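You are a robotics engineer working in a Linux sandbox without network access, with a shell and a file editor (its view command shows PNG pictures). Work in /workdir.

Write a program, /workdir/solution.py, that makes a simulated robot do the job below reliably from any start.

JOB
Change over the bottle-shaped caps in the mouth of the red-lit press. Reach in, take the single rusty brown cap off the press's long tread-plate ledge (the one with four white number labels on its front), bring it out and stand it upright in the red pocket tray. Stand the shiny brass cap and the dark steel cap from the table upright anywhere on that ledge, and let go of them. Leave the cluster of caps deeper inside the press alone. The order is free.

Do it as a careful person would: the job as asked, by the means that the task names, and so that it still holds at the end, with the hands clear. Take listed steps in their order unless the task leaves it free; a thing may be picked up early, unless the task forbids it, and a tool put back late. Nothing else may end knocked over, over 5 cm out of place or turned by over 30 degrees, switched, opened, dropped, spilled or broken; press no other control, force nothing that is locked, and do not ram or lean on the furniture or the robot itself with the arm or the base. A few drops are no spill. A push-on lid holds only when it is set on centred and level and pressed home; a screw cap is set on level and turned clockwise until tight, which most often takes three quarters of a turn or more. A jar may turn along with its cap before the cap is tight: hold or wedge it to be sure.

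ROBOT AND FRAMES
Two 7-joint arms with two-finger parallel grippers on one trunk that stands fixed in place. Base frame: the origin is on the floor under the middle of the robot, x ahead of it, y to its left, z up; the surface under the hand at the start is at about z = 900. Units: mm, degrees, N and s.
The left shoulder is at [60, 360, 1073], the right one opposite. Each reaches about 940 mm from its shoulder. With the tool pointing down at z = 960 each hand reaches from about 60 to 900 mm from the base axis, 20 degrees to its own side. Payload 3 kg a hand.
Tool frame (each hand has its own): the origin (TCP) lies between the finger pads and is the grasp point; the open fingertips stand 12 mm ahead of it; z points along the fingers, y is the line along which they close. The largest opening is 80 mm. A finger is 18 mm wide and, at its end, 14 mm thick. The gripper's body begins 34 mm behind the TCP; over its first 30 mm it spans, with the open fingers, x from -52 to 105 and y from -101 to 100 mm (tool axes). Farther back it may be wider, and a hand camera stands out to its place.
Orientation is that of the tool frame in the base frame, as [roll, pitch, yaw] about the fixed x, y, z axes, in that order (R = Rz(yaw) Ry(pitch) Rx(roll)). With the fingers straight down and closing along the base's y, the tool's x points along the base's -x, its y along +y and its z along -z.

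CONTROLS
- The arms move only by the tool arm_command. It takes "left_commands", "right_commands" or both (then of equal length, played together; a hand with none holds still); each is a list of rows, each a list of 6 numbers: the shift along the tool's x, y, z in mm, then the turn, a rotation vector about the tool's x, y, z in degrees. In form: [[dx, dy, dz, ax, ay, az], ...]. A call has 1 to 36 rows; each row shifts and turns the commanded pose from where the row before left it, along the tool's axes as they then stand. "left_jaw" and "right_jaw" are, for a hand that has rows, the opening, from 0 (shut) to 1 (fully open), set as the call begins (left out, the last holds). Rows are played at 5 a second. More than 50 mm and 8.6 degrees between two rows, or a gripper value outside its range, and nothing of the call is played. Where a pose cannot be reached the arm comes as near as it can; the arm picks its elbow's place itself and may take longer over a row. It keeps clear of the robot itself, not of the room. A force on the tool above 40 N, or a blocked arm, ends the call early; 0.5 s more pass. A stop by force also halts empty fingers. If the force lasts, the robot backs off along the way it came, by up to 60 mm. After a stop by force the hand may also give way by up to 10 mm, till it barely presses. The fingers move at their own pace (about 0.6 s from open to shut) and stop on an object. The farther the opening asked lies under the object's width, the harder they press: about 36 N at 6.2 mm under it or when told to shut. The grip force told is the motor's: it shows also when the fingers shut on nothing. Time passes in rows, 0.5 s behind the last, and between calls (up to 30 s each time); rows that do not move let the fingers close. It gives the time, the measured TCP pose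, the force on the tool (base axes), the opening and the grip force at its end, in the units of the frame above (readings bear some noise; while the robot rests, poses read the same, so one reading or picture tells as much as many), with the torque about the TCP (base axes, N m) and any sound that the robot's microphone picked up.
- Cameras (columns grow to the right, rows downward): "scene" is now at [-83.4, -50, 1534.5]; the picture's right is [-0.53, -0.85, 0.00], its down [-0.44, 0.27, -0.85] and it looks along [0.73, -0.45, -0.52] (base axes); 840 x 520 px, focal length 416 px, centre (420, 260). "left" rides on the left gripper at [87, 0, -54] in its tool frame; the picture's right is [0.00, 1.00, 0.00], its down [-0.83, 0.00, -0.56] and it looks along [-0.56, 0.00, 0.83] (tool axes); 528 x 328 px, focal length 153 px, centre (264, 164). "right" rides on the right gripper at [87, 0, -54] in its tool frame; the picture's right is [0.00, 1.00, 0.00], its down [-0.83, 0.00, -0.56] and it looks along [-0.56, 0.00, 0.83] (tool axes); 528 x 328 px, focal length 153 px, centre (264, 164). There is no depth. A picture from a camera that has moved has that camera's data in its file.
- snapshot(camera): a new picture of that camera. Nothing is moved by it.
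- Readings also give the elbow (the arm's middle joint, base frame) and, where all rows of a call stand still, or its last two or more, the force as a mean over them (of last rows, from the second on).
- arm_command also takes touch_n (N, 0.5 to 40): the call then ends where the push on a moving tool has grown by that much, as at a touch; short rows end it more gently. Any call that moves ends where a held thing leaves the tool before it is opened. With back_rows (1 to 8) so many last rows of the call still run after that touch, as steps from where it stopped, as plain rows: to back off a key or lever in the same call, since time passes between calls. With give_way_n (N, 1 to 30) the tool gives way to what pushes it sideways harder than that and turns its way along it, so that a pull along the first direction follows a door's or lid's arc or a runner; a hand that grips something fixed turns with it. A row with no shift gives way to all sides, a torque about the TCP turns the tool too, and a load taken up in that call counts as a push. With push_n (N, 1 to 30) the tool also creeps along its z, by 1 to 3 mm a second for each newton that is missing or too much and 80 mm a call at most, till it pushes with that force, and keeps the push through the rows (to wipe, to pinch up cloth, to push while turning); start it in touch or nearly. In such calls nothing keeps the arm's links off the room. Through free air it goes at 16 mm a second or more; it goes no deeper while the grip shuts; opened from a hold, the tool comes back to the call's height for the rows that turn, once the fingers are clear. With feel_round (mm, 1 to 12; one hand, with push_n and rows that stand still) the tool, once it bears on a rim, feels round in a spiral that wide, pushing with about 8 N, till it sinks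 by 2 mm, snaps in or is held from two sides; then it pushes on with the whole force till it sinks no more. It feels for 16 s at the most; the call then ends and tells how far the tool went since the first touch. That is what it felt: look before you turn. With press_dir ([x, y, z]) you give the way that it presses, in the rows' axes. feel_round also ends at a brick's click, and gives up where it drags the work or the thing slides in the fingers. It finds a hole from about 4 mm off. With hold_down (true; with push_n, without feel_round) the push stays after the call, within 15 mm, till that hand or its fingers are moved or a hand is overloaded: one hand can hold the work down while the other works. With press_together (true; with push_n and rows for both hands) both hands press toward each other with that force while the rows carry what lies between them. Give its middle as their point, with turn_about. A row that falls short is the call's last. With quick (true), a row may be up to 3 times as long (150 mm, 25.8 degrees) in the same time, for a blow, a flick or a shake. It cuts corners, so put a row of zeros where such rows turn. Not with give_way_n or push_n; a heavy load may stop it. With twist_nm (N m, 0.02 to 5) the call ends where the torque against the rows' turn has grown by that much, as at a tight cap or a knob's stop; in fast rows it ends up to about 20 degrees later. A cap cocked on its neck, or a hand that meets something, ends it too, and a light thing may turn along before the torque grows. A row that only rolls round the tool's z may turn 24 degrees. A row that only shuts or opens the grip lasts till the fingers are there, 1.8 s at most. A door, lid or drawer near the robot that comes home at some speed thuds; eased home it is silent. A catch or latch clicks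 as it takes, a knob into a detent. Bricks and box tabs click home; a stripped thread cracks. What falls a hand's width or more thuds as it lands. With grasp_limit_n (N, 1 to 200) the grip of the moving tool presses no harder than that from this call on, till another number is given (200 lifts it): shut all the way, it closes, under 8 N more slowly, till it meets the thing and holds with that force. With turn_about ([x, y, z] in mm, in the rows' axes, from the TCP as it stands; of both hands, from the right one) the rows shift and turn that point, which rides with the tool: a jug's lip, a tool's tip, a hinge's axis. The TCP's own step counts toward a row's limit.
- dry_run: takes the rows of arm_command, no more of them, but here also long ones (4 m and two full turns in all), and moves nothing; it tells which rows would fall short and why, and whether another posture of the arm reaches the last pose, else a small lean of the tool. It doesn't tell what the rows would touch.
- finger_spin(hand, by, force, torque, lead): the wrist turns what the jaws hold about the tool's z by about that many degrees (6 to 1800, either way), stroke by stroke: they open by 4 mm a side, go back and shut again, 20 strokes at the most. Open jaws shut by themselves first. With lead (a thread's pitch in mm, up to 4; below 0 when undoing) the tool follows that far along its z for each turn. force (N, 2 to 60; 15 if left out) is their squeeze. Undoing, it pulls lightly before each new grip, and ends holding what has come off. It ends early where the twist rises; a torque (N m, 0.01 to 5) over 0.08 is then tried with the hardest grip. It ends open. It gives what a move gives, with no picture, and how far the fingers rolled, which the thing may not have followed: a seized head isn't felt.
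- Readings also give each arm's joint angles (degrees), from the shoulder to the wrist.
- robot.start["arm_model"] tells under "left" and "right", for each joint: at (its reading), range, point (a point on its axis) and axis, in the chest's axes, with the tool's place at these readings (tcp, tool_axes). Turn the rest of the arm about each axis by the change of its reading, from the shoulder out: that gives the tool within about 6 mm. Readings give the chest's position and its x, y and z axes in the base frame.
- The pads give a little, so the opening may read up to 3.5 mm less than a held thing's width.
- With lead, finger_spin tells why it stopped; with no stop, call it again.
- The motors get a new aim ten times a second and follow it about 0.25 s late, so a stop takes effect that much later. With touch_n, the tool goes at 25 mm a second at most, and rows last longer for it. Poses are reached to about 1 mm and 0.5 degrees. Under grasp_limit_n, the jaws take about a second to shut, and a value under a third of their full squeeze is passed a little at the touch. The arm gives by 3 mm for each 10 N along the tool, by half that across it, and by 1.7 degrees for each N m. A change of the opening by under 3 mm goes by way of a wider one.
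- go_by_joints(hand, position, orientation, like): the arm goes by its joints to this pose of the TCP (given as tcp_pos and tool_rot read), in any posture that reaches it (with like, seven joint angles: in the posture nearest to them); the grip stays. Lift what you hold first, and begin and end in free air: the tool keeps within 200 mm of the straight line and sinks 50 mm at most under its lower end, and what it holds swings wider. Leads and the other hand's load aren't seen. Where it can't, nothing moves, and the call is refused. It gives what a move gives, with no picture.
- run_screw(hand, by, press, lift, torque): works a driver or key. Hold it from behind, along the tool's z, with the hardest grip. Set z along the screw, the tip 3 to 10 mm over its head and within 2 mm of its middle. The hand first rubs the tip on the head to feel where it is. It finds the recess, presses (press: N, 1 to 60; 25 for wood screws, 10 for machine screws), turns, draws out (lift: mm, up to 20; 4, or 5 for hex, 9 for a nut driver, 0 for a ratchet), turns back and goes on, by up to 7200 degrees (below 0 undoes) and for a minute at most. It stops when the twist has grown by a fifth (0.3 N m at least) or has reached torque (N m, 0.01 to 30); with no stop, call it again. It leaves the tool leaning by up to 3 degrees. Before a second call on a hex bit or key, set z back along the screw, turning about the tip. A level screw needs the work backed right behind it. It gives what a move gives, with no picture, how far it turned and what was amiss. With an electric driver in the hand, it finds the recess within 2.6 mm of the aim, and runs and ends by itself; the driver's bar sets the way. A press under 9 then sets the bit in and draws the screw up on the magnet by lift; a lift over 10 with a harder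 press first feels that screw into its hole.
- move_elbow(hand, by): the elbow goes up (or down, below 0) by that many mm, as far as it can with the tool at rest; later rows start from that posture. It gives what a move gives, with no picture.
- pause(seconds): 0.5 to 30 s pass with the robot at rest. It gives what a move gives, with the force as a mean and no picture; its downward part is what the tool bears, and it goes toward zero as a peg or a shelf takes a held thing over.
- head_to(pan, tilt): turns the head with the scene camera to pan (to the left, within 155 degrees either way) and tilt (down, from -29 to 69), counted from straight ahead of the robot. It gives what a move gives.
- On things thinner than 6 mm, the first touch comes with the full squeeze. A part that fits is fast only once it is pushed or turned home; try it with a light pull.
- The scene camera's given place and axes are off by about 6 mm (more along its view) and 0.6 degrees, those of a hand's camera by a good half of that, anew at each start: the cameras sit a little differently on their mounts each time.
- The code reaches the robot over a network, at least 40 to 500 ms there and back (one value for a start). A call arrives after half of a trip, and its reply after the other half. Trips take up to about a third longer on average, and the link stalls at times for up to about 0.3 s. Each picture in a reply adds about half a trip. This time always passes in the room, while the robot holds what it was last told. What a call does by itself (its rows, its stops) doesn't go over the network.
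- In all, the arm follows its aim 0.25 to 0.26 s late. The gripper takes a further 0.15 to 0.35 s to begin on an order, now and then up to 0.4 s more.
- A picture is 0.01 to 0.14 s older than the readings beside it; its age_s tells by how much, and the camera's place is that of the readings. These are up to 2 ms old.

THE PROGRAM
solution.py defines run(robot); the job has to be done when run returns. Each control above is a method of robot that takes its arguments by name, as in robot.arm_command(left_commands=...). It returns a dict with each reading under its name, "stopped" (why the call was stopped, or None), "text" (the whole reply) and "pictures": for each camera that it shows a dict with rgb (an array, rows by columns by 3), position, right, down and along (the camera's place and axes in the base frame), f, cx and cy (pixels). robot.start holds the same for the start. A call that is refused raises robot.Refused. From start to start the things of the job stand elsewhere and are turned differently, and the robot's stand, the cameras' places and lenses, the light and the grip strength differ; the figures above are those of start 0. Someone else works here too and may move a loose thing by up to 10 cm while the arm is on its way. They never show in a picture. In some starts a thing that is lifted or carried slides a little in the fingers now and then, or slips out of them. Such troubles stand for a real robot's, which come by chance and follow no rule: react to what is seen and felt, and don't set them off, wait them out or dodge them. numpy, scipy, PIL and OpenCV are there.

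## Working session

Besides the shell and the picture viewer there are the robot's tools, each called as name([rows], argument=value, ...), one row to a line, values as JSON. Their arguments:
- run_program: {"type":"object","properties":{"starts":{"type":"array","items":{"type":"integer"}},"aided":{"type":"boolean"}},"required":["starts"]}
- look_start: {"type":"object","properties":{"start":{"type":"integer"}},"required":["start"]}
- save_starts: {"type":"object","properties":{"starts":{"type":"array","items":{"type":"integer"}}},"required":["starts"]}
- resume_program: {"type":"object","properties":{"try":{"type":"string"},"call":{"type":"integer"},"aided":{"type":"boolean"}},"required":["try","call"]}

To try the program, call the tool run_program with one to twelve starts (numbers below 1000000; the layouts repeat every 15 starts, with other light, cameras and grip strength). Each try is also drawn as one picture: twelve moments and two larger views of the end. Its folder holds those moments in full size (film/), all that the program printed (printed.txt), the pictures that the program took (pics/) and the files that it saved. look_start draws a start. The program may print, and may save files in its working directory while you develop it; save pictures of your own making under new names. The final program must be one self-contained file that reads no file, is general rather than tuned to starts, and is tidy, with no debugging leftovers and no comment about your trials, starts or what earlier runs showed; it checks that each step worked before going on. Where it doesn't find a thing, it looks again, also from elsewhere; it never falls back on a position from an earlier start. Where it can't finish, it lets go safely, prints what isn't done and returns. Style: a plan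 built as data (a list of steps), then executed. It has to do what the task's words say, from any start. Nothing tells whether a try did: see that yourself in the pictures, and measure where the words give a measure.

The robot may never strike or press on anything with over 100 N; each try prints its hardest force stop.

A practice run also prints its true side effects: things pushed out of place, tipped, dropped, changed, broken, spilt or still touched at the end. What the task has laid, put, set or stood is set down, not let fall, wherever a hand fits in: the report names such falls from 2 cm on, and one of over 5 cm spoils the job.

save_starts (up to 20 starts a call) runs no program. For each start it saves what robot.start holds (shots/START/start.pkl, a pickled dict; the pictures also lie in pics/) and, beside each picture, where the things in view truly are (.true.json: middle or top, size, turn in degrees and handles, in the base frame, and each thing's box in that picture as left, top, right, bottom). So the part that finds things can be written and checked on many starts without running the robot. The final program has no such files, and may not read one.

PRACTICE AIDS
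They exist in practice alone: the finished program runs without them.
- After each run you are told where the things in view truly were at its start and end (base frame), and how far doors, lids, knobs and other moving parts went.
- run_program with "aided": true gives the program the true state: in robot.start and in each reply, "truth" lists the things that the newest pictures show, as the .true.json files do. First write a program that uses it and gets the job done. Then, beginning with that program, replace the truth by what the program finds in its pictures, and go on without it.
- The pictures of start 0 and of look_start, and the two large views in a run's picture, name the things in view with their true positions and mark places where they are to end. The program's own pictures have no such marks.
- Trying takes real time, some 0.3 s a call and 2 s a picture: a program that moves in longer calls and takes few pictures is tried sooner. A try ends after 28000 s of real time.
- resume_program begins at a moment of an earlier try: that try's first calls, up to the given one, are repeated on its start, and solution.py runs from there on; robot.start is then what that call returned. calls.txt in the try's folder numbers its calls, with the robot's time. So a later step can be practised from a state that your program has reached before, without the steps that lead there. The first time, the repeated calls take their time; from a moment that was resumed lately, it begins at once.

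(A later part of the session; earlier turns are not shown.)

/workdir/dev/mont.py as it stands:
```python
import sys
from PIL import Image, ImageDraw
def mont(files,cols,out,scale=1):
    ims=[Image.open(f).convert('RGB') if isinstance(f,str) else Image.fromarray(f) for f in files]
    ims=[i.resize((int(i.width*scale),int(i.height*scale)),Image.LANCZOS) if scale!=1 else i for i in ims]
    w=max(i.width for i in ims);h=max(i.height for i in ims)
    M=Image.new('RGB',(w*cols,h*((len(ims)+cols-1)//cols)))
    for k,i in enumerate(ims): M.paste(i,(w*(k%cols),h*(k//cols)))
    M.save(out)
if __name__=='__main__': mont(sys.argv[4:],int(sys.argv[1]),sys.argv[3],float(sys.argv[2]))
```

```bash
cd /workdir/dev; cat src/34_caps.py src/38_routes.py
```

```text
# -------------------------------------------------------------------- caps

CAP_PROFILE = np.array([(0, 18.2), (50, 18.2), (54, 17), (58, 14.5), (61, 11), (62.5, 9), (64, 9), (64.5, 7), (78, 7)]).T
CAP_PARTS = [(8.0, 59.0), (58.0, 78.0)]
BORE_RADIUS = 2.6
NECK_RADIUS = 7.0

# The ways in which a cap's pose may be varied in a fit: shifts and turns, by columns.
SLIDES = np.eye(6)[:, :2]
SLIDES_AND_SWIVELS = np.eye(6)[:, [0, 1, 5]]
MOVES_FREELY = np.eye(6)


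def tints(view):
    """Red over green, green over blue, and brightness, as logarithms and against the table's grey."""
    red, green, blue = np.moveaxis(np.log((blur(view.rgb, 0.7) + 4) / (view.grey + 4)), -1, 0)
    return red - green, green - blue, green


def cap_colour(view, kind):
    """For each pixel, from 0 to 1, how much it has the colour of that cap, in white or in red light."""
    red, yellow, bright = tints(view)
    if kind == "rusty":
        return (ramp(yellow - 0.08 * red, 0.11, 0.19) * ramp(red - yellow, -0.08, 0.0)
                * ramp(red, 1.1, 0.9) * ramp(yellow, 0.8, 0.7) * ramp(bright, -0.15, -0.35))
    if kind == "brass":
        return ramp(yellow - 0.3 * red, 0.22, 0.42) * ramp(yellow - 0.4 * red, 1.3, 1.1) * ramp(red, -0.15, -0.05)
    return (ramp(yellow - 0.1 * red, 0.13, 0.21) * ramp(yellow, 0.45, 0.38)
            * ramp(red, -0.22, -0.12) * ramp(red, 0.45, 0.2) * ramp(bright, -0.15, -0.35))


def varied(cap, twist):
    axis = Rotation.from_rotvec(twist[3:], degrees=True).apply(cap.axis)
    return Cap(cap.middle + twist[:3] - axis * CAP_HEIGHT / 2, axis)


class Patch:
    """Rays of a view through a square around a place, and how much of a cap's colour each one meets."""

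    def __init__(self, view, kind, middle, reach=66.0, step=3.0):
        self.eye, self.bare_neck = view.camera.origin, kind == "steel"
        ahead = unit(middle - self.eye)
        right = unit(np.cross(view.camera.axes[:, 1], ahead))
        points = middle + level_grid((0, 0), reach, step, 0)[..., :2] @ [right, np.cross(ahead, right)]
        colour = sample(cap_colour(view, kind), view.project(points))
        if not self.bare_neck:
            colour = cv2.morphologyEx(colour, cv2.MORPH_CLOSE, cv2.getStructuringElement(cv2.MORPH_ELLIPSE, (5, 5)))
        shown = view.shows(points)
        self.rays, self.colour = unit(points[shown] - self.eye), colour[shown]

    def expected(self, cap, softness):
        """The colour that each ray would meet on this cap, with a soft outline."""
        eye = self.eye - cap.foot
        ranges = (self.rays @ (cap.middle - self.eye))[:, None] + np.linspace(-42, 42, 29)
        height = eye @ cap.axis + ranges * (self.rays @ cap.axis)[:, None]
        radial = np.sqrt(np.abs(eye @ eye + ranges * (ranges + 2 * (self.rays @ eye)[:, None]) - height ** 2))
        beside = radial - np.interp(height, *CAP_PROFILE)
        gaps = [np.maximum(beside, np.maximum(low - height, height - high)).min(1) for low, high in CAP_PARTS]
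        body, neck = 0.5 - 0.5 * np.tanh(np.array(gaps) / softness)
        if not self.bare_neck:
            return np.maximum(body, neck)
        return body * (1 - neck) if eye @ cap.axis > CAP_HEIGHT else body

    def agreement(self, cap):
        """1 where the cap's outline holds all of the colour and nothing else."""
        expected = self.expected(cap, 1.0)
        return 2 * np.minimum(expected, self.colour).sum() / (expected.sum() + self.colour.sum() + 5)


def fit_cap(patches, cap, freedoms, softnesses=(8, 6, 4, 3, 2, 1.5, 1.5)):
    """The cap's pose that best explains the patches, and the poorest agreement among them."""
    def errors(trial, softness):
        return np.concatenate([patch.expected(trial, softness) - patch.colour for patch in patches])

    for softness in softnesses:
        now = errors(cap, softness)
        slopes = np.column_stack([(errors(varied(cap, 0.3 * way), softness) - now) / 0.3 for way in freedoms.T])
        weighted = slopes * np.where(now > 0, 0.5, 1.0)[:, None]
        change = np.linalg.solve(weighted.T @ slopes + 2e-3 * np.eye(freedoms.shape[1]), weighted.T @ now)
        cap = varied(cap, -freedoms @ change)
    return cap, min(patch.agreement(cap) for patch in patches)


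def blobs(colour):
    """The middle pixels and areas of the spots of a colour."""
    count, _, stats, middles = cv2.connectedComponentsWithStats(np.uint8(blur(colour, 1.5) > 0.5))
    return [(middles[k], stats[k, cv2.CC_STAT_AREA]) for k in range(1, count)]


def resting_caps(view, kind, level, space):
    """The caps that may stand or lie at a level, inside a space, as (cap, agreement)."""
    found, colour = [], cap_colour(view, kind)
    for pixel, area in blobs(colour * view.clear):
        middle = view.on_level(pixel, level + 25)
        local = view.camera.into(middle)
        size = area * local[2] ** 3 / np.linalg.norm(local) / view.focal ** 2
        if space.distance(middle) > 0 or not 200 < size < 4500:
            continue
        patches = [Patch(view, kind, middle, step=4.0)]
        found.append(fit_cap(patches, Cap(view.on_level(pixel, level + 34) - 34 * UP, UP), SLIDES))
        lying = view.on_level(pixel, level + CAP_RADIUS)
        guess = max((Cap(lying - 32 * heading(yaw), heading(yaw)) for yaw in range(0, 360, 20)), key=patches[0].agreement)
        found += [fit_cap(patches, start, SLIDES_AND_SWIVELS) for start in (guess, Cap(guess.top, -guess.axis))]
    return found


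def cap_from_views(views, kind, near):
    """The pose, however it leans, of a cap that was seen from several sides, and the agreement."""
    patches = [Patch(view, kind, near.middle) for view in views]
    axes = [near.axis, -near.axis, UP] + [unit(heading(yaw) + 0.3 * UP) for yaw in range(0, 360, 90)]
    starts = [Cap(near.middle - axis * CAP_HEIGHT / 2, axis) for axis in axes]
    best, _ = max((fit_cap(patches, start, MOVES_FREELY) for start in starts), key=lambda fit: fit[1])
    return fit_cap([Patch(view, kind, best.middle, step=2.0) for view in views], best, MOVES_FREELY, (3, 2, 1.5, 1.5))


def find_top(view, cap, sideways, lengthways=0.0):
    """The middle of a cap's top face, seen from close above, by the rims of its bore and neck; or None.

    It is looked for within so many mm of where cap has it, across and along the line of sight.
    """
    bright = np.log(blur(view.rgb.mean(-1), 0.5) + 8)
    top = cap.top
    sight = unit(top - view.camera.origin)
    across = unit(np.cross(cap.axis, view.camera.axes[:, 1]))
    face = np.array([across, np.cross(cap.axis, across)])
    spokes = np.array([heading(angle)[:2] for angle in range(0, 360, 15)]) @ face

    def step_at(tops, radius):
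        inner, outer = (sample(bright, view.project(tops[:, None] + spokes * (radius + d))) for d in (-0.45, 0.45))
        return np.tanh((outer - inner) / 0.25)

    for reach, depth, step in ((sideways, lengthways, 0.5), (0.6, 0.0, 0.1)):
        flat = level_grid((0, 0), reach, step, 0)[..., :2].reshape(-1, 2) @ face
        tops = np.vstack([top + flat + sight * d for d in np.arange(0, depth + 1, 5.0)])
        bore, rim = step_at(tops, BORE_RADIUS).mean(1), np.abs(step_at(tops, NECK_RADIUS)).mean(1)
        best = np.argmax(bore + rim)
        top = tops[best]
    if bore[best] < 0.6 or rim[best] < 0.4:
        return None
    sight = top - view.camera.origin
    return top - sight * ((top - cap.top) @ cap.axis) / (sight @ cap.axis)


def held_cap(view, kind, tool, before):
    """Where a cap sits in the fingers, given where it sat before (both in the tool frame); or None."""
    cap = before.out_of(tool)
    top = find_top(view, cap, 4)
    if top is not None and abs((top - cap.top) @ np.cross(tool.axes[:, 1], cap.axis)) < 1.8:
        return cap.shifted(top - cap.top).into(tool)
    top = find_top(view, cap, 16, 20)
    if top is None:
        return None
    patch = Patch(view, kind, cap.foot + 50 * cap.axis, 40, 1.5)
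    sight = unit(top - view.camera.origin)
    axes = Rotation.from_rotvec(np.outer(np.arange(-39, 40, 3), tool.axes[:, 1]), degrees=True).apply(cap.axis)
    slid = [Cap(top + sight * depth - axis * CAP_HEIGHT, axis) for depth in range(-4, 29, 2) for axis in axes]
    return max(slid, key=patch.agreement).into(tool)


class Clutter:
    """The green things on the table (a sponge, another tray), mapped as an obstacle."""
    REACH, STEP = 900.0, 6.0

    def __init__(self, middle):
        self.grid = level_grid(middle, self.REACH, self.STEP, TABLE_Z + 20)
        self.taken = np.zeros(self.grid.shape[:2], np.uint8)
        self.nearest = np.full(self.taken.shape, self.REACH)

    def update(self, view):
        red, yellow, bright = tints(view)
        green = sample(np.float32((red < -0.2) & (yellow > 0.12) & (bright < 0.25)), view.project(self.grid)) > 0.5
        steep = unit(view.camera.origin - self.grid)[..., 2] > 0.55
        seen = view.shows(self.grid) & steep
        self.taken[seen] = cv2.morphologyEx(np.uint8(green), cv2.MORPH_OPEN, np.ones((3, 3)))[seen]
        if self.taken.any():
            self.nearest = distance_transform_edt(1 - self.taken) * self.STEP

    def distance(self, points):
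        cells = np.clip((points - self.grid[0, 0])[..., :2] / self.STEP, 0, len(self.grid) - 1)
        beside, above = sample(self.nearest, cells[..., ::-1]), points[..., 2] - TABLE_Z - TRAY_HEIGHT
        return np.where(beside > 0, np.hypot(beside, np.maximum(above, 0)), above)


# ------------------------------------------------------------------ routes
# Each function offers routes to choose from, as (list of tool poses, penalty).

GRIP_HEIGHT = 45.0
WORKING_TILTS = (45, 50, 55, 60)
LIFT = 42.0


def backed(pose):
    """Drawn back along the fingers: clear of a cap, and with the camera above it."""
    return pose.shifted(-100 * pose.axes[:, 2] + 10 * UP)


def raised(pose):
    """Drawn back, and so high that a held cap passes over standing ones."""
    return backed(pose).shifted(30 * UP)


def viewing(target, azimuth, dip, distance):
    """The tool pose from which the camera looks at a target, and sees it above the fingers."""
    axes = tilted(azimuth, 112 - dip)
    eye = target - distance * (np.cos(np.radians(dip)) * heading(azimuth) - np.sin(np.radians(dip)) * UP)
    return Pose(eye - axes @ HAND_CAMERA.origin, axes)


def view_routes(target, azimuth, dip, distance, spread=40):
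    return [([viewing(target, azimuth + turn, dip - flatter, distance)], 0.4 * abs(turn) + 0.8 * flatter)
            for turn in np.linspace(-spread, spread, 9) for flatter in (0, 10, 20)]


def standing_tilt(held):
    """The tilt of the tool at which a held cap is upright."""
    return np.degrees(np.arctan2(held.axis[0], -held.axis[2]))


def regrips_needed(held):
    """0 if a cap so held can go to its place; 1 if it has to be stood on the table first; 2 if laid there."""
    room_below = ((HAND_BALLS[:, :3] - held.foot) @ held.axis - HAND_BALLS[:, 3]).min()
    if abs(held.axis[1]) > 0.1 or room_below < 8:
        return 2
    return 0 if 35 < standing_tilt(held) < 64 and room_below > 23 else 1


def clears_palm(held):
    heights, radii = CAP_PROFILE
    return (held.foot[2] + heights * held.axis[2] - radii * np.hypot(*held.axis[:2])).min() > -31


def grasp_routes(cap):
    """Ways to pick a cap up: hover, grasp, lift, draw back."""
    if cap.upright:
        grasps = [(Pose(cap.foot + GRIP_HEIGHT * cap.axis, tilted(azimuth, tilt)), 0.5 * abs(tilt - 47))
                  for azimuth, tilt in product(range(0, 360, 10), WORKING_TILTS)]
    else:
        grasps = []
        skews = (0, -15, 15, -25, 25, -35, 35, -45, 45)
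        for way, skew, tilt, height, above in product((0, 180), skews, range(-24, 61, 4), (46, 35, 24), (3, 7)):
            axes = tilted(azimuth_of(cap.axis) + way + skew, tilt)
            grasp = Pose(cap.foot + (28 if skew else height) * cap.axis + above * UP, axes)
            held = cap.into(grasp)
            if clears_palm(held) and (not skew or (height, tilt % 8) == (24, 4)):
                grasps.append((grasp, 40 * regrips_needed(held) + abs(skew) + above))
    return [([backed(grasp), grasp, grasp.shifted(LIFT * UP), raised(grasp)], penalty) for grasp, penalty in grasps]


def setting_routes(held, tilt, feet, azimuths):
    """Ways to bring a held cap's foot to one of some (place, penalty): draw near, hover, set down."""
    routes = []
    for (foot, penalty), azimuth in product(feet, azimuths):
        axes = tilted(azimuth, tilt)
        pose = Pose(foot - axes @ held.foot, axes)
        routes.append(([raised(pose), pose.shifted(LIFT * UP), pose], penalty))
    return routes
```

```bash
cd /workdir/dev; cat src/40_job.py; cat devwrap.py; cat off.py
```

```text
# ---------------------------------------------------------------- the cell

KINDS = ("rusty", "brass", "steel")


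class Cell:
    """Where things were last seen."""
    UPRIGHT_BONUS = 0.07

    def __init__(self, tray, ledge):
        self.tray, self.ledge = tray, ledge
        self.caps = {}
        self.clutter = Clutter(tray.origin)

    def obstacles(self, but):
        tray = Box.within(self.tray, (*-TRAY_HALF, 0), (*TRAY_HALF, TRAY_HEIGHT))
        caps = [Box.around(cap) for kind, cap in self.caps.items() if kind != but]
        return furniture(self.ledge) + [tray, self.clutter] + caps

    def best_cap(self, view, kind, least, near=None):
        """The likeliest pose of a cap in a view, if it agrees well enough with the picture; else None."""
        found = resting_caps(view, kind, TABLE_Z, table_space(self.ledge))
        if view.camera.origin[2] > LEDGE_Z + CAP_HEIGHT:
            found += resting_caps(view, kind, LEDGE_Z, ledge_space(self.ledge))
        others = [Box.around(cap) for other, cap in self.caps.items() if other != kind]
        found = [(agreement + self.UPRIGHT_BONUS * cap.upright, cap) for cap, agreement in found
                 if agreement > least and view.shows([cap.middle])[0]
                 and all(box.distance(cap.middle) > 8 for box in start_buttons(self.ledge) + others)
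                 and (near is None or np.linalg.norm(cap.middle - near) < 150)]
        return max(found, key=lambda pair: pair[0], default=(0, None))[1]

    def notice(self, view, but=None):
        """Takes note of the green things, and of caps that are new or have been moved."""
        self.clutter.update(view)
        for kind in KINDS:
            cap = None if kind == but else self.best_cap(view, kind, 0.76)
            if cap is not None and (kind not in self.caps or np.linalg.norm(cap.middle - self.caps[kind].middle) > 45):
                self.caps[kind] = cap

    def pockets(self):
        return self.tray.out_of([(x, y, POCKET_Z - TABLE_Z) for x, y in POCKETS])

    def in_place(self, kind):
        cap = self.caps[kind]
        if kind == "rusty":
            offsets = self.pockets() - cap.foot
            return cap.upright and np.hypot(*offsets[:, :2].T).min() < 12 and abs(offsets[0, 2]) < 12
        return cap.upright and (np.abs(self.ledge.into(cap.foot)) < [*LEDGE_HALF - 8, 12]).all()

    def ledge_spots(self, but):
        """Places on the ledge with room for the hand, as (place, penalty)."""
        spots = self.ledge.out_of([(-15, y, 0) for y in range(-400, 401, 40)])
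        others = [cap.middle for kind, cap in self.caps.items() if kind != but]
        return [(spot, 0.0) for spot in spots if all(np.linalg.norm(spot - other) > 140 for other in others)]

    def table_spots(self, but, near):
        """The best few places on the table with room around them, as (place, penalty)."""
        spots = self.ledge.out_of(list(product(range(-580, -200, 40), range(-560, 400, 40), [TABLE_Z - LEDGE_Z])))
        room = np.min([obstacle.distance(spots + 15 * UP) for obstacle in self.obstacles(but)[1:]], 0)
        penalties = 0.5 * np.maximum(130 - room, 0) + 0.02 * np.linalg.norm(spots - near, axis=1)
        return [(spots[k], penalties[k]) for k in np.argsort(penalties)[:14] if room[k] > 60]

    def lookouts(self):
        """Views (target, azimuth, dip, distance) that together show the ledge and the table."""
        table = TABLE_Z - LEDGE_Z
        return ([(self.ledge.out_of([-20, y, 0]), 0, 60, 280) for y in (-330, -50, 230)]
                + [(self.ledge.out_of([-500, y, table]), 180, 88, 330) for y in (-480, -200, 80, 330)]
                + [(self.ledge.out_of([-250, y, table]), 0, 70, 380) for y in (-550, -250, 50, 300)])


# ----------------------------------------------------------------- the job

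class Job:
    """The robot at work. Each public method is a step of the plan and raises Setback if it fails."""
    HEAD_AIMS = [(0, 30), (-30, 30), (30, 30), (-15, 45), (15, 45), (-55, 35), (55, 35)]
    TRAY_VIEWS = [(180, 88, 330), (110, 85, 210), (250, 85, 210), (180, 65, 190)]
    POCKET_TRIES = (0.0, 2.5, -2.5, 5.0, -5.0)

    def __init__(self, robot):
        self.robot = robot
        self.hands = [Hand(robot, side) for side in ("left", "right")]
        self.hand = self.idle = self.cell = None
        self.lens = {}
        self.kind = self.held = None
        self.doubt = False

    # ---- moving and looking

    def _planner(self, but, extra=()):
        robot = self.idle.arm.as_boxes(self.idle.joints) + [hand.arm.pedestal() for hand in self.hands]
        return Planner(self.hand.arm, self.cell.obstacles(but) + robot + list(extra))

    def _go(self, offers):
        """Goes to the beginning of the best of some (route, penalty), and returns that route."""
        planner = self._planner(self.kind)
        offers = sorted(offers, key=lambda offer: offer[1])
        offers = [offer for offer in offers if min(map(planner.hand_gap, offer[0])) >= planner.LEAST_GAP][:200]
        ranking = planner.rank(*zip(*offers), self.hand.joints) if offers else []
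        spaces = [table_space(self.cell.ledge), ledge_space(self.cell.ledge)]
        traveller = self._planner(self.kind if self.held else None, spaces)
        for _, index, posture in ranking[:12]:
            way = traveller.way(self.hand.joints, posture, self.held)
            if way and all(self.hand.swing(q) for q in way):
                return offers[index][0]
        raise Unreachable("the arm finds no way there")

    def _look(self):
        self.hand.rest()
        picture = self.robot.snapshot(camera=self.hand.side)["pictures"][self.hand.side]
        return View(picture, self.hand.read("grip_width"), **self.lens)

    def _look_from(self, offers):
        self._go(offers)
        view = self._look()
        if self.lens:
            self.cell.notice(view, but=self.kind)
        return view

    def _head_views(self):
        for pan, tilt in self.HEAD_AIMS:
            self.robot.head_to(pan=pan, tilt=tilt)
            yield View(self.robot.snapshot(camera="scene")["pictures"]["scene"])

    def _see_tray(self, view):
        tray = find_tray(view, self.cell.tray)
        if tray is None:
            raise Setback("the tray is not where it was")
        self.cell.tray = tray

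    # ---- steps that get to know the cell

    def find_places(self):
        for hand in self.hands:
            park = PARKING * np.sign(hand.arm.shoulder) * [0, 1, 0] + PARKING * [1, 0, 1]
            hand.glide(Pose(park, hand.pose.axes), 40)
        tray = ledge = None
        for view in chain([View(self.robot.start["pictures"]["scene"])], self._head_views()):
            tray = tray or spot_tray(view)
            ledge = ledge or match_ledge(view, (650, 1150), (-900, 1100), len(LABELS))
            if tray and ledge:
                self.hand, self.idle = sorted(self.hands, key=lambda h: np.linalg.norm(h.arm.shoulder - tray.origin))
                self.cell = Cell(tray, ledge)
                return
        raise Setback("the tray or the ledge is not to be seen")

    def calibrate_camera(self):
        sightings = []
        for aim in self.TRAY_VIEWS * 3:
            view = self._look_from(view_routes(self.cell.tray.origin, *aim))
            tray = find_tray(view, self.cell.tray)
            if tray is None:
                continue
            self.cell.tray = tray
            sightings = sightings[1 - len(self.TRAY_VIEWS):] + [(view, tray)]
            if len(sightings) < len(self.TRAY_VIEWS):
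                continue
            mount, tray, misfit = calibrate(sightings)
            if misfit < 0.3:
                widest = max((view for view, _ in sightings), key=lambda view: view.camera.origin[2])
                widest.grey = table_grey(widest, tray.origin)
                self.lens = {"mount": mount, "grey": widest.grey}
                self.cell.tray = tray
                self.cell.notice(widest)
                return
        raise Setback("the views of the tray do not agree")

    def measure_ledge(self):
        shoulder = self.cell.ledge.into(self.hand.arm.shoulder)[1]
        for offset in (0, 150, -150):
            target = self.cell.ledge.out_of([-20, np.clip(shoulder + offset, -270, 270), 0])
            ledge = find_ledge(self._look_from(view_routes(target, 0, 50, 330, 20)), self.cell.ledge)
            if ledge is not None:
                self.cell.ledge = ledge
                return
        raise Setback("the labels of the ledge are not to be seen")

    # ---- finding a cap

    def _inspect(self, near):
        """A cap's pose from two close views, or None if it is not there."""
        def sight(offer):
            return unit(offer[0][0].out_of(HAND_CAMERA.origin) - near.middle)

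        first = self._look_from(view_routes(near.middle, 0, 85, 210, 160))
        near = self.cell.best_cap(first, self.kind, 0.5, near.middle)
        if near is None:
            return None
        offers = [([viewing(near.middle, azimuth, dip, 210)], 0.0) for azimuth in range(0, 360, 20) for dip in (60, 45, 30)]
        second = self._look_from([offer for offer in offers
                                  if 0.5 < sight(offer) @ unit(first.camera.origin - near.middle) < 0.82])
        cap, agreement = cap_from_views([first, second], self.kind, near)
        if agreement < 0.62:
            return None
        return settled(cap)

    def _search(self, near):
        """Looks over the table and the ledge, beginning near a place."""
        for aim in sorted(self.cell.lookouts(), key=lambda aim: np.linalg.norm(aim[0] - near)):
            with suppress(Unreachable):
                rough = self.cell.best_cap(self._look_from(view_routes(*aim)), self.kind, 0.62)
                cap = rough and self._inspect(rough)
                if cap:
                    return cap
        raise Setback("it is nowhere to be seen")

    def _locate(self):
        """Makes sure that the pose of the cap is known well enough to plan a grasp."""
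        cap = self.cell.caps.get(self.kind)
        if cap is None or self.doubt or not cap.upright:
            near = self.hand.pose.origin if cap is None else cap.middle
            self.cell.caps.pop(self.kind, None)
            self.cell.caps[self.kind] = (cap and self._inspect(cap)) or self._search(near)
        self.doubt = False

    def _still_there(self, view, cap):
        """A cap as it is seen now, if it is about where and how it was; else the new sighting is noted."""
        if cap.upright:
            seen = self.cell.best_cap(view, self.kind, 0.55, cap.middle)
        else:
            seen, agreement = fit_cap([Patch(view, self.kind, cap.middle)], cap, SLIDES_AND_SWIVELS)
            seen = seen if agreement > 0.6 else None
        if seen is not None:
            self.cell.caps[self.kind] = seen
            if seen.axis @ cap.axis > 0.95 and np.linalg.norm((seen.foot - cap.foot) * LEVEL) < 15:
                return cap.shifted((seen.foot - cap.foot) * LEVEL)
        raise Setback("the cap is not where it was")

    # ---- handling a cap

    def _pick(self):
        cap = self.cell.caps[self.kind]
        hover, grasp, lifted, clear = self._go(grasp_routes(cap))
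        view = self._look()
        self.cell.notice(view, but=self.kind)
        held = cap.into(grasp)
        seen = self._still_there(view, cap)
        grasp = grasp.shifted(seen.foot - cap.foot)
        try:
            if cap.upright:
                self.hand.glide(grasp, 15)
                top = find_top(self._look(), seen, 10)
                if top is None:
                    raise Setback("the cap does not stand between the fingers")
                seen = seen.shifted(top - seen.top)
                self.hand.glide(grasp.shifted(seen.foot - grasp.out_of(held.foot)), 5)
            else:
                self.hand.glide(grasp.shifted(-30 * grasp.axes[:, 2]), 15)
                self.hand.creep(grasp, 3.0)
            self.hand.set_jaw(shut=True)
        except Setback:
            self.hand.set_jaw(shut=False)
            self.hand.glide(hover)
            raise
        self.held = seen.into(self.hand.pose)
        self.hand.glide(self.hand.pose.shifted(LIFT * UP), 15)
        self.hand.glide(clear)
        self._check_hold()

    def _check_hold(self):
        """Looks at how the cap sits in the fingers, and returns that view."""
        view = self._look()
        if regrips_needed(self.held) < 2:
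            self.held = held_cap(view, self.kind, self.hand.pose, self.held) or self.held
        return view

    def _hover(self, offers):
        """Carries the cap to just above where it is to be set down; returns the pose for that."""
        near, above, pose = self._go(offers)
        before = self.held
        view = self._check_hold()
        self.cell.notice(view, but=self.kind)
        if self.kind == "rusty" and regrips_needed(before) == 0:
            was = self.cell.tray.origin
            self._see_tray(view)
            if np.linalg.norm(self.cell.tray.origin - was) > 8:
                raise Setback("the tray has been moved")
        if self.held.axis @ before.axis < 0.997 or np.linalg.norm(self.held.foot - before.foot) > 8:
            raise Setback("the cap slid in the fingers")
        self.hand.glide(above)
        return pose

    def _touch_down(self, level):
        """Lowers the cap till it touches; tells whether that was at a level."""
        def height():
            cap = self.held.out_of(self.hand.pose)
            return min(cap.foot[2], cap.top[2]) - CAP_RADIUS * np.hypot(*cap.axis[:2]) - level

        touched = self.hand.creep(self.hand.pose.shifted(-(height() + 16) * UP))
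        return touched and abs(height()) < 10

    def _release(self):
        """Lets go, draws back and looks at how the cap was left."""
        cap = settled(self.held.out_of(self.hand.pose))
        self.cell.caps[self.kind], self.held = cap, None
        self.hand.set_jaw(shut=False)
        self.hand.glide(backed(self.hand.pose))
        self._still_there(self._look(), cap)

    def _put_in_tray(self):
        pockets = [(pocket, 0.0) for pocket in self.cell.pockets()]
        pose = self._hover(setting_routes(self.held, standing_tilt(self.held), pockets, range(0, 360, 15)))
        above = self.hand.pose
        for offset in self.POCKET_TRIES:
            self._see_tray(self._check_hold())
            foot = self.held.out_of(self.hand.pose).foot
            shift = min((self.cell.pockets() - foot) * LEVEL, key=np.linalg.norm)
            above = self.hand.pose.shifted(shift + offset * unit(pose.axes[:, 2] * LEVEL))
            self.hand.glide(above, 5)
            if self._touch_down(POCKET_Z):
                self._see_tray(self._look())
                self.cell.caps[self.kind] = self.held.out_of(self.hand.pose)
                if self.cell.in_place(self.kind):
                    return self._release()
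            self.hand.glide(above, 10)
        raise Setback("the cap does not go into a pocket")

    def _put_on_level(self, level, offers):
        self._hover(offers)
        above = self.hand.pose
        if not self._touch_down(level):
            self.hand.glide(above, 10)
            raise Setback("the cap did not come to rest where it should")
        self._release()

    def _put_on_ledge(self):
        spots = self.cell.ledge_spots(self.kind)
        self._put_on_level(LEDGE_Z, setting_routes(self.held, standing_tilt(self.held), spots, range(-40, 41, 10)))

    def _put_on_table(self):
        """Stands the cap on the table, or else lays it there, to be gripped anew."""
        spots = self.cell.table_spots(self.kind, self.hand.pose.origin)
        tilt, azimuths = standing_tilt(self.held), range(0, 360, 30)
        if regrips_needed(self.held) == 2:
            tilt = tilt % 180 - 90
            spots = [(spot + CAP_RADIUS * UP, penalty) for spot, penalty in spots]
        self._put_on_level(TABLE_Z, setting_routes(self.held, tilt, spots, azimuths))

    def _put(self):
        if regrips_needed(self.held) == 0:
            with suppress(Unreachable):
                return self._put_in_tray() if self.kind == "rusty" else self._put_on_ledge()
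        self._put_on_table()

    # ---- steps that do the work

    def move_cap(self, kind):
        self.kind = kind
        for _ in range(4):
            if self.held is None:
                self._locate()
                if self.cell.in_place(kind):
                    return
                self._pick()
            self._put()
        raise Setback("it takes too many grips")

    def check_cap(self, kind):
        self.kind = kind
        cap = self.cell.caps.get(kind)
        if cap is not None and self.held is None and not self.doubt:
            view = self._look_from(view_routes(cap.middle, 0 if cap.foot[2] > LEDGE_Z - 50 else 180, 75, 200))
            if kind == "rusty":
                self._see_tray(view)
            self._still_there(view, cap)
        self.move_cap(kind)

    def clear_hand(self):
        self.kind = None
        self._go(view_routes(self.cell.ledge.out_of([-450, -200, -200]), 180, 88, 330))

    def recover(self):
        """Gets ready to try a step again."""
        if self.hand is not None and self.held is not None and not self.hand.holding:
            self.held = None
            self.cell.caps.pop(self.kind, None)
            self.hand.set_jaw(shut=False)
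            self.hand.rest(2.0)
        self.doubt = self.held is None

    def let_go(self):
        """Sets down what the hand still holds."""
        if self.held is not None:
            with suppress(Setback):
                self._put_on_table()
        if self.held is not None:
            with suppress(Setback):
                while not self.hand.creep(self.hand.pose.shifted(-100 * UP), 4.0) and self.hand.pose.origin[2] > TABLE_Z:
                    pass
                self._release()


def settled(cap):
    """A cap that is nearly upright stands; its foot is then on the table, in a pocket or on the ledge."""
    if not cap.upright:
        return cap
    foot = cap.middle - UP * CAP_HEIGHT / 2
    level = min((TABLE_Z, LEDGE_Z), key=lambda z: abs(z - foot[2]))
    return Cap(np.array([foot[0], foot[1], level if abs(foot[2] - level) < 12 else foot[2]]), UP)


# ---------------------------------------------------------------- the plan

@dataclass
class Step:
    what: str
    action: Callable
    arguments: tuple = ()
    tries: int = 8
    vital: bool = False


PLAN = [
    Step("find the tray and the ledge", Job.find_places, tries=2, vital=True),
    Step("calibrate the hand's camera on the tray", Job.calibrate_camera, tries=3, vital=True),
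    Step("measure the ledge", Job.measure_ledge, tries=2, vital=True),
    Step("stand the rusty cap in the tray", Job.move_cap, ("rusty",)),
    Step("stand the brass cap on the ledge", Job.move_cap, ("brass",)),
    Step("stand the steel cap on the ledge", Job.move_cap, ("steel",)),
    Step("check that the steel cap stands on the ledge", Job.check_cap, ("steel",), tries=4),
    Step("check that the brass cap stands on the ledge", Job.check_cap, ("brass",), tries=4),
    Step("check that the rusty cap stands in the tray", Job.check_cap, ("rusty",), tries=4),
    Step("take the hand clear", Job.clear_hand, tries=2),
]


def carry_out(job, step):
    """Tries a step till it works; tells whether it did."""
    for _ in range(step.tries):
        try:
            step.action(job, *step.arguments)
            return True
        except Setback as setback:
            print(f"{step.what}: {setback}")
            job.recover()
    job.let_go()
    return False


def run(robot):
    job, undone = Job(robot), []
    for number, step in enumerate(PLAN):
        if not carry_out(job, step):
            undone += PLAN[number:] if step.vital else [step]
            if step.vital:
                break
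    print("Not done: " + "; ".join(step.what for step in undone) if undone else "All three caps are in place.")


# ---- development wrapper: records every call
import pickle as _pickle, time as _time, traceback as _tb
_run = run
class _Proxy:
    def __init__(s, robot): s.r = robot; s.start = robot.start; s.Refused = robot.Refused; s.calls = []; s.log = open('log.txt', 'w'); s.clock = 0
    def __getattr__(s, name):
        def call(**kw):
            import sys
            f = sys._getframe(1); st = []
            while f and len(st) < 7: st.append(f.f_code.co_name); f = f.f_back
            try: o = getattr(s.r, name)(**kw)
            except s.r.Refused as e:
                s.calls.append((name, kw, 'refused', st)); print(len(s.calls), name, 'REFUSED', e, file=s.log, flush=True); raise
            s.calls.append((name, kw, o, st)); s.clock = o.get('clock', s.clock)
            side = kw.get('hand') or kw.get('camera') or ('left' if 'left_commands' in kw else 'right')
            print(len(s.calls), s.clock, name, '<'.join(x for x in st if x not in ('play', 'run', 'carry_out', '<genexpr>', '<module>')), o.get(side + '_tcp_pos', ''), o.get(side + '_grip_width', ''), o.get('stopped') or '', file=s.log, flush=True)
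            return o
        return call
def run(robot):
    p = _Proxy(robot); t = _time.process_time()
    try: _run(p)
    finally:
        _pickle.dump((robot.start, p.calls), open('calls.pkl', 'wb')); print('cpu', round(_time.process_time() - t), 'clock', p.clock)
import sys,pickle,glob,numpy as np,time,os
sys.path.insert(0,'/workdir/dev')
from mont import mont
from PIL import Image
for f in sorted(glob.glob('/workdir/dev/src/*.py')): exec(compile(open(f).read(),f,'exec'))
np.set_printoptions(suppress=True,linewidth=200,precision=2)
NAMES={'rusty':'rusty cap','brass':'brass master cap','steel':'stock steel cap'}
def loadrun(d): return pickle.load(open(d+'/log.pkl','rb'))
def side(e): return list(e['pictures'])[0]
def mkview(e,mount=np.zeros(6),grey=np.full(3,110.)):
    c=side(e); return View(e['pictures'][c],None if c=='scene' else e['readings'][c+'_grip_width'],mount if c!='scene' else np.zeros(6),grey)
def toolpose(e):
    c=side(e); return Pose(np.array(e['readings'][c+'_tcp_pos']),Rotation.from_euler('xyz',e['readings'][c+'_tool_rot'],degrees=True).as_matrix())
def truetray(truth,near=None):
    T=[Pose.level(*t['centre'][:2],900,(t['yaw']+180)%180-90) for t in truth if t['name']=='pocket tray']
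    if not T: return None
    return T[0] if near is None else min(T,key=lambda t:np.linalg.norm(t.origin-near.origin))
def trueledge(truth):
    return [Pose.level(*t['top'],t['yaw']+90) for t in truth if t['name']=='tread plate ledge'][0]
PROFILE=np.array([(0,18.2),(12,18.2),(25,18.2),(38,18.2),(50,18.2),(54,17),(58,14.5),(61,11),(63,9),(64,7),(78,7)],float)
def truecaps(e):
    out={}
    for t in e['truth']:
        for k,n in NAMES.items():
            if t['name']==n and not (t['centre'][0]>1000 and t['centre'][2]<1100): out[k]=t
    return out
def silh(v,cap,grow=0,hmax=99,hmin=-1):
    m=np.zeros(v.rgb.shape[:2],np.uint8)
    a=unit(np.cross(cap.axis,[0.3,0.9,0.1])); b=np.cross(cap.axis,a); t=np.linspace(0,2*np.pi,32)[:,None]
    R=[v.project(cap.foot+cap.axis*h+(r+grow)*(a*np.cos(t)+b*np.sin(t))) for h,r in PROFILE if hmin<=h<=hmax]
    for p,q in zip(R,R[1:]):
        P=np.vstack([p,q])
        if P.min()>-3000: cv2.fillConvexPoly(m,cv2.convexHull(np.round(P*16).astype(np.int32)),1,shift=4)
    return m>0
MOUNTS=pickle.load(open('/workdir/dev/mounts.pkl','rb')); WHITES=pickle.load(open('/workdir/dev/whites.pkl','rb'))
```

```bash
cd /workdir; ls runs | tail -8; ls runs/007_start11; cat runs/007_start11/printed.txt; grep -v -e ' pause ' runs/007_start11/log.txt | cut -c1-170 | awk 'NR>60' | head -150
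```

```text
006_start4
006_start5
006_start6
006_start7
006_start8
006_start9
007_start11
007_start3
calls.pkl
calls.txt
film
film.png
log.txt
pics
printed.txt
solution.py
stand the steel cap on the ledge: it takes too many grips
stand the steel cap on the ledge: it takes too many grips
All three caps are in place.
cpu 52 clock 555.2
81 131.3 snapshot _look<_release<_put_on_level<_put_on_ledge<_put<move_cap   
82 135.6 go_by_joints swing<_go<_pick<move_cap [680.4, -111.7, 1278.4] 79.4 
83 137.9 go_by_joints swing<_go<_pick<move_cap [491.5, -25.3, 1265.0] 79.4 
84 140.0 go_by_joints swing<_go<_pick<move_cap [446.4, 42.1, 1132.1] 79.4 
85 142.1 go_by_joints swing<_go<_pick<move_cap [370.1, 86.3, 1025.7] 79.4 
87 143.3 snapshot _look<_pick<move_cap   
88 146.3 arm_command glide<_pick<move_cap [296.6, 103.8, 944.1] 79.4 
90 147.5 snapshot _look<_pick<move_cap   
91 149.2 arm_command glide<_pick<move_cap [301.8, 103.2, 945.7] 79.4 
92 151.5 arm_command set_jaw<_pick<move_cap [301.7, 103.2, 945.7] 36.4 
93 153.2 arm_command glide<_pick<move_cap [301.8, 101.6, 987.6] 36.4 
94 155.3 arm_command glide<_pick<move_cap [369.6, 86.4, 1056.2] 36.4 
96 156.5 snapshot _look<_check_hold<_pick<move_cap   
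97 159.7 go_by_joints swing<_go<_hover<_put_on_level<_put_on_table<_put [394.6, 87.6, 1056.1] 36.4 
99 160.9 snapshot _look<_check_hold<_hover<_put_on_level<_put_on_table<_put<move_cap   
100 163.4 arm_command glide<_hover<_put_on_level<_put_on_table<_put<move_cap [322.5, 86.1, 986.8] 36.4 
101 168.6 arm_command creep<_touch_down<_put_on_level<_put_on_table<_put<move_cap [323.2, 87.4, 945.7] 36.4 stopped in row 23 (right hand): the force on the tool changed 
102 170.7 arm_command set_jaw<_release<_put_on_level<_put_on_table<_put<move_cap [324.2, 87.2, 945.5] 79.7 
103 172.9 arm_command glide<_release<_put_on_level<_put_on_table<_put<move_cap [394.3, 87.5, 1027.6] 79.7 
105 174.1 snapshot _look<_release<_put_on_level<_put_on_table<_put<move_cap   
106 176.8 go_by_joints swing<_go<_pick<move_cap [388.5, 87.4, 1025.5] 79.7 
108 178.0 snapshot _look<_pick<move_cap   
109 181.0 arm_command glide<_pick<move_cap [318.2, 88.9, 945.2] 79.7 
111 182.1 snapshot _look<_pick<move_cap   
112 183.9 arm_command glide<_pick<move_cap [323.4, 88.2, 945.1] 79.7 
113 186.4 arm_command set_jaw<_pick<move_cap [323.6, 88.3, 944.6] 36.4 
114 188.0 arm_command glide<_pick<move_cap [323.4, 88.4, 987.1] 36.4 
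115 190.1 arm_command glide<_pick<move_cap [388.6, 86.6, 1055.2] 36.4 
117 191.3 snapshot _look<_check_hold<_pick<move_cap   
118 194.8 go_by_joints swing<_go<_hover<_put_on_level<_put_on_table<_put [433.6, 127.5, 1055.0] 36.4 
120 196.0 snapshot _look<_check_hold<_hover<_put_on_level<_put_on_table<_put<move_cap   
121 198.4 arm_command glide<_hover<_put_on_level<_put_on_table<_put<move_cap [361.5, 127.1, 985.2] 36.4 
122 203.8 arm_command creep<_touch_down<_put_on_level<_put_on_table<_put<move_cap [363.4, 127.2, 944.6] 36.4 stopped in row 23 (right hand): the force on the tool changed
123 205.8 arm_command set_jaw<_release<_put_on_level<_put_on_table<_put<move_cap [363.4, 127.2, 944.6] 80.4 
124 208.1 arm_command glide<_release<_put_on_level<_put_on_table<_put<move_cap [432.3, 127.1, 1025.3] 80.4 
126 209.3 snapshot _look<_release<_put_on_level<_put_on_table<_put<move_cap   
127 211.8 go_by_joints swing<_go<_pick<move_cap [429.1, 128.0, 1025.4] 80.4 
129 213.0 snapshot _look<_pick<move_cap   
130 216.1 arm_command glide<_pick<move_cap [360.5, 128.0, 944.7] 80.4 
132 217.2 snapshot _look<_pick<move_cap   
133 218.8 arm_command glide<_pick<move_cap [362.6, 127.9, 944.6] 80.4 
134 221.1 arm_command set_jaw<_pick<move_cap [362.6, 127.8, 944.7] 35.9 
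135 222.8 arm_command glide<_pick<move_cap [363.3, 127.6, 987.3] 35.9 
136 224.8 arm_command glide<_pick<move_cap [430.0, 127.8, 1055.3] 35.9 
138 226.0 snapshot _look<_check_hold<_pick<move_cap   
139 229.4 go_by_joints swing<_go<_hover<_put_on_level<_put_on_table<_put [472.3, 128.4, 1056.0] 35.9 
141 230.6 snapshot _look<_check_hold<_hover<_put_on_level<_put_on_table<_put<move_cap   
142 233.1 arm_command glide<_hover<_put_on_level<_put_on_table<_put<move_cap [401.8, 127.5, 987.2] 35.9 
143 238.4 arm_command creep<_touch_down<_put_on_level<_put_on_table<_put<move_cap [403.4, 127.4, 944.9] 35.9 stopped in row 23 (right hand): the force on the tool changed
144 240.7 arm_command set_jaw<_release<_put_on_level<_put_on_table<_put<move_cap [403.4, 127.4, 945.0] 79.6 
145 243.0 arm_command glide<_release<_put_on_level<_put_on_table<_put<move_cap [473.3, 127.0, 1026.0] 79.6 
147 244.2 snapshot _look<_release<_put_on_level<_put_on_table<_put<move_cap   
148 246.7 go_by_joints swing<_go<_pick<move_cap [470.1, 128.3, 1025.9] 79.6 
150 247.9 snapshot _look<_pick<move_cap   
151 251.0 arm_command glide<_pick<move_cap [398.8, 127.6, 945.1] 79.6 
153 252.1 snapshot _look<_pick<move_cap   
154 253.9 arm_command glide<_pick<move_cap [404.3, 129.7, 945.8] 79.6 
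155 256.1 arm_command set_jaw<_pick<move_cap [404.2, 129.6, 945.6] 36.3 
156 257.8 arm_command glide<_pick<move_cap [404.8, 129.2, 987.6] 36.3 
157 259.9 arm_command glide<_pick<move_cap [469.7, 127.7, 1054.9] 36.3 
159 261.1 snapshot _look<_check_hold<_pick<move_cap   
160 264.1 go_by_joints swing<_go<_hover<_put_on_level<_put_on_table<_put [473.7, 127.7, 1056.7] 36.3 
162 265.2 snapshot _look<_check_hold<_hover<_put_on_level<_put_on_table<_put<move_cap   
163 267.8 arm_command glide<_hover<_put_on_level<_put_on_table<_put<move_cap [402.2, 127.4, 988.1] 36.3 
164 273.1 arm_command creep<_touch_down<_put_on_level<_put_on_table<_put<move_cap [401.5, 127.7, 945.6] 36.3 stopped in row 23 (right hand): the force on the tool changed
165 275.4 arm_command set_jaw<_release<_put_on_level<_put_on_table<_put<move_cap [401.5, 127.6, 945.6] 79.9 
166 277.6 arm_command glide<_release<_put_on_level<_put_on_table<_put<move_cap [471.9, 126.5, 1026.3] 79.9 
168 278.8 snapshot _look<_release<_put_on_level<_put_on_table<_put<move_cap   
169 281.8 go_by_joints swing<_go<_look_from<_inspect<_locate<move_cap [418.4, 133.2, 1043.9] 79.9 
170 284.3 go_by_joints swing<_go<_look_from<_inspect<_locate<move_cap [325.0, 128.3, 1060.0] 79.9 
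172 285.4 snapshot _look<_look_from<_inspect<_locate<move_cap   
173 287.2 go_by_joints swing<_go<_look_from<_inspect<_locate<move_cap [296.5, 111.5, 1084.0] 79.9 
174 289.0 go_by_joints swing<_go<_look_from<_inspect<_locate<move_cap [269.5, 128.4, 986.3] 79.9 
176 290.2 snapshot _look<_look_from<_inspect<_locate<move_cap   
177 293.2 go_by_joints swing<_go<_look_from<_search<_locate<move_cap [264.8, 130.3, 1097.3] 79.9 
178 295.7 go_by_joints swing<_go<_look_from<_search<_locate<move_cap [472.3, 128.4, 1145.1] 79.9 
180 296.9 snapshot _look<_look_from<_search<_locate<move_cap   
181 300.4 go_by_joints swing<_go<_look_from<_search<_locate<move_cap [508.5, 111.1, 1145.3] 79.9 
182 303.1 go_by_joints swing<_go<_look_from<_search<_locate<move_cap [495.1, 99.8, 1158.8] 79.9 
184 304.2 snapshot _look<_look_from<_search<_locate<move_cap   
185 306.1 go_by_joints swing<_go<_look_from<_inspect<_search<_locate [326.4, 127.5, 1059.7] 79.9 
187 307.3 snapshot _look<_look_from<_inspect<_search<_locate<move_cap   
188 309.1 go_by_joints swing<_go<_look_from<_inspect<_search<_locate [297.4, 109.9, 1083.4] 79.9 
189 310.8 go_by_joints swing<_go<_look_from<_inspect<_search<_locate [268.8, 128.5, 986.1] 79.9 
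191 312.0 snapshot _look<_look_from<_inspect<_search<_locate<move_cap   
192 315.6 go_by_joints swing<_go<_look_from<_search<_locate<move_cap [266.9, -58.7, 1197.4] 79.9 
193 317.5 go_by_joints swing<_go<_look_from<_search<_locate<move_cap [473.9, -151.3, 1145.3] 79.9 
195 318.7 snapshot _look<_look_from<_search<_locate<move_cap   
196 321.5 go_by_joints swing<_go<_look_from<_inspect<_search<_locate [449.8, -23.6, 1091.3] 79.9 
197 323.9 go_by_joints swing<_go<_look_from<_inspect<_search<_locate [330.1, 129.9, 1060.8] 79.9 
199 325.1 snapshot _look<_look_from<_inspect<_search<_locate<move_cap   
200 326.9 go_by_joints swing<_go<_look_from<_inspect<_search<_locate [299.6, 114.2, 1083.9] 79.9 
201 328.6 go_by_joints swing<_go<_look_from<_inspect<_search<_locate [269.7, 129.2, 985.8] 79.9 
203 329.8 snapshot _look<_look_from<_inspect<_search<_locate<move_cap   
204 333.1 go_by_joints swing<_go<_look_from<_search<_locate<move_cap [315.9, 217.4, 1189.7] 79.9 
205 335.1 go_by_joints swing<_go<_look_from<_search<_locate<move_cap [495.9, 322.5, 1158.4] 79.9 
207 336.3 snapshot _look<_look_from<_search<_locate<move_cap   
208 340.0 go_by_joints swing<_go<_look_from<_search<_locate<move_cap [496.3, -200.5, 1158.8] 79.9 
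210 341.2 snapshot _look<_look_from<_search<_locate<move_cap   
211 343.9 go_by_joints swing<_go<_look_from<_inspect<_search<_locate [329.6, 128.5, 1060.6] 79.9 
213 345.1 snapshot _look<_look_from<_inspect<_search<_locate<move_cap   
214 346.9 go_by_joints swing<_go<_look_from<_inspect<_search<_locate [298.7, 114.2, 1085.4] 79.9 
215 348.6 go_by_joints swing<_go<_look_from<_inspect<_search<_locate [269.9, 127.7, 986.1] 79.9 
217 349.7 snapshot _look<_look_from<_inspect<_search<_locate<move_cap   
218 353.5 go_by_joints swing<_go<_pick<move_cap [306.2, 138.2, 1084.5] 79.9 
219 354.6 go_by_joints swing<_go<_pick<move_cap [337.3, 152.6, 1025.1] 79.9 
221 355.8 snapshot _look<_pick<move_cap   
222 358.9 arm_command glide<_pick<move_cap [405.9, 126.7, 945.2] 79.9 
224 360.1 snapshot _look<_pick<move_cap   
225 361.6 arm_command glide<_pick<move_cap [402.0, 129.0, 945.1] 79.9 
226 364.1 arm_command set_jaw<_pick<move_cap [402.0, 128.8, 945.2] 36.1 
227 365.8 arm_command glide<_pick<move_cap [402.3, 128.6, 986.4] 36.1 
228 367.9 arm_command glide<_pick<move_cap [337.8, 152.6, 1056.2] 36.1 
230 369.1 snapshot _look<_check_hold<_pick<move_cap   
231 372.2 go_by_joints swing<_go<_hover<_put_on_level<_put_on_table<_put [261.1, 122.8, 1055.6] 36.1 
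233 373.4 snapshot _look<_check_hold<_hover<_put_on_level<_put_on_table<_put<move_cap   
234 375.9 arm_command glide<_hover<_put_on_level<_put_on_table<_put<move_cap [322.6, 87.7, 986.5] 36.1 
235 381.2 arm_command creep<_touch_down<_put_on_level<_put_on_table<_put<move_cap [323.6, 87.8, 945.0] 36.1 stopped in row 23 (right hand): the force on the tool changed 
236 383.3 arm_command set_jaw<_release<_put_on_level<_put_on_table<_put<move_cap [323.7, 87.8, 945.0] 80.1 
237 385.6 arm_command glide<_release<_put_on_level<_put_on_table<_put<move_cap [261.6, 122.6, 1026.0] 80.1 
239 386.7 snapshot _look<_release<_put_on_level<_put_on_table<_put<move_cap   
240 389.4 go_by_joints swing<_go<_pick<move_cap [267.9, 121.7, 1026.1] 80.1 
242 390.6 snapshot _look<_pick<move_cap   
243 393.6 arm_command glide<_pick<move_cap [328.2, 85.8, 943.7] 80.1 
245 394.8 snapshot _look<_pick<move_cap   
246 396.5 arm_command glide<_pick<move_cap [323.2, 88.9, 945.2] 80.1 
247 399.0 arm_command set_jaw<_pick<move_cap [323.2, 88.7, 945.2] 36.1 
248 400.7 arm_command glide<_pick<move_cap [323.4, 89.1, 987.3] 36.1 
249 402.8 arm_command glide<_pick<move_cap [268.3, 122.5, 1056.1] 36.1 
251 403.9 snapshot _look<_check_hold<_pick<move_cap   
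252 406.9 go_by_joints swing<_go<_hover<_put_on_level<_put_on_table<_put [261.3, 123.3, 1056.0] 36.1 
254 408.1 snapshot _look<_check_hold<_hover<_put_on_level<_put_on_table<_put<move_cap   
255 410.5 arm_command glide<_hover<_put_on_level<_put_on_table<_put<move_cap [321.5, 87.7, 988.3] 35.7 
256 415.9 arm_command creep<_touch_down<_put_on_level<_put_on_table<_put<move_cap [322.2, 88.1, 945.2] 35.7 stopped in row 23 (right hand): the force on the tool changed 
257 418.1 arm_command set_jaw<_release<_put_on_level<_put_on_table<_put<move_cap [322.2, 88.1, 945.2] 80.2 
258 420.4 arm_command glide<_release<_put_on_level<_put_on_table<_put<move_cap [261.3, 122.7, 1027.3] 80.2 
260 421.6 snapshot _look<_release<_put_on_level<_put_on_table<_put<move_cap   
261 424.3 go_by_joints swing<_go<_pick<move_cap [266.3, 122.0, 1025.7] 80.2 
263 425.4 snapshot _look<_pick<move_cap   
264 428.5 arm_command glide<_pick<move_cap [328.0, 87.3, 944.5] 80.2 
266 429.7 snapshot _look<_pick<move_cap   
267 431.2 arm_command glide<_pick<move_cap [323.1, 87.1, 945.5] 80.2 
268 433.7 arm_command set_jaw<_pick<move_cap [323.1, 87.1, 945.4] 35.7 
269 435.4 arm_command glide<_pick<move_cap [322.9, 87.0, 987.8] 35.7 
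270 437.4 arm_command glide<_pick<move_cap [268.0, 122.0, 1055.8] 35.7 
272 438.6 snapshot _look<_check_hold<_pick<move_cap   
273 441.5 go_by_joints swing<_go<_hover<_put_on_level<_put_on_table<_put [262.3, 122.3, 1056.7] 35.7 
275 442.6 snapshot _look<_check_hold<_hover<_put_on_level<_put_on_table<_put<move_cap   
276 445.1 arm_command glide<_hover<_put_on_level<_put_on_table<_put<move_cap [323.7, 88.3, 986.8] 35.7 
277 450.4 arm_command creep<_touch_down<_put_on_level<_put_on_table<_put<move_cap [323.6, 87.8, 945.4] 35.7 stopped in row 23 (right hand): the force on the tool changed 
```

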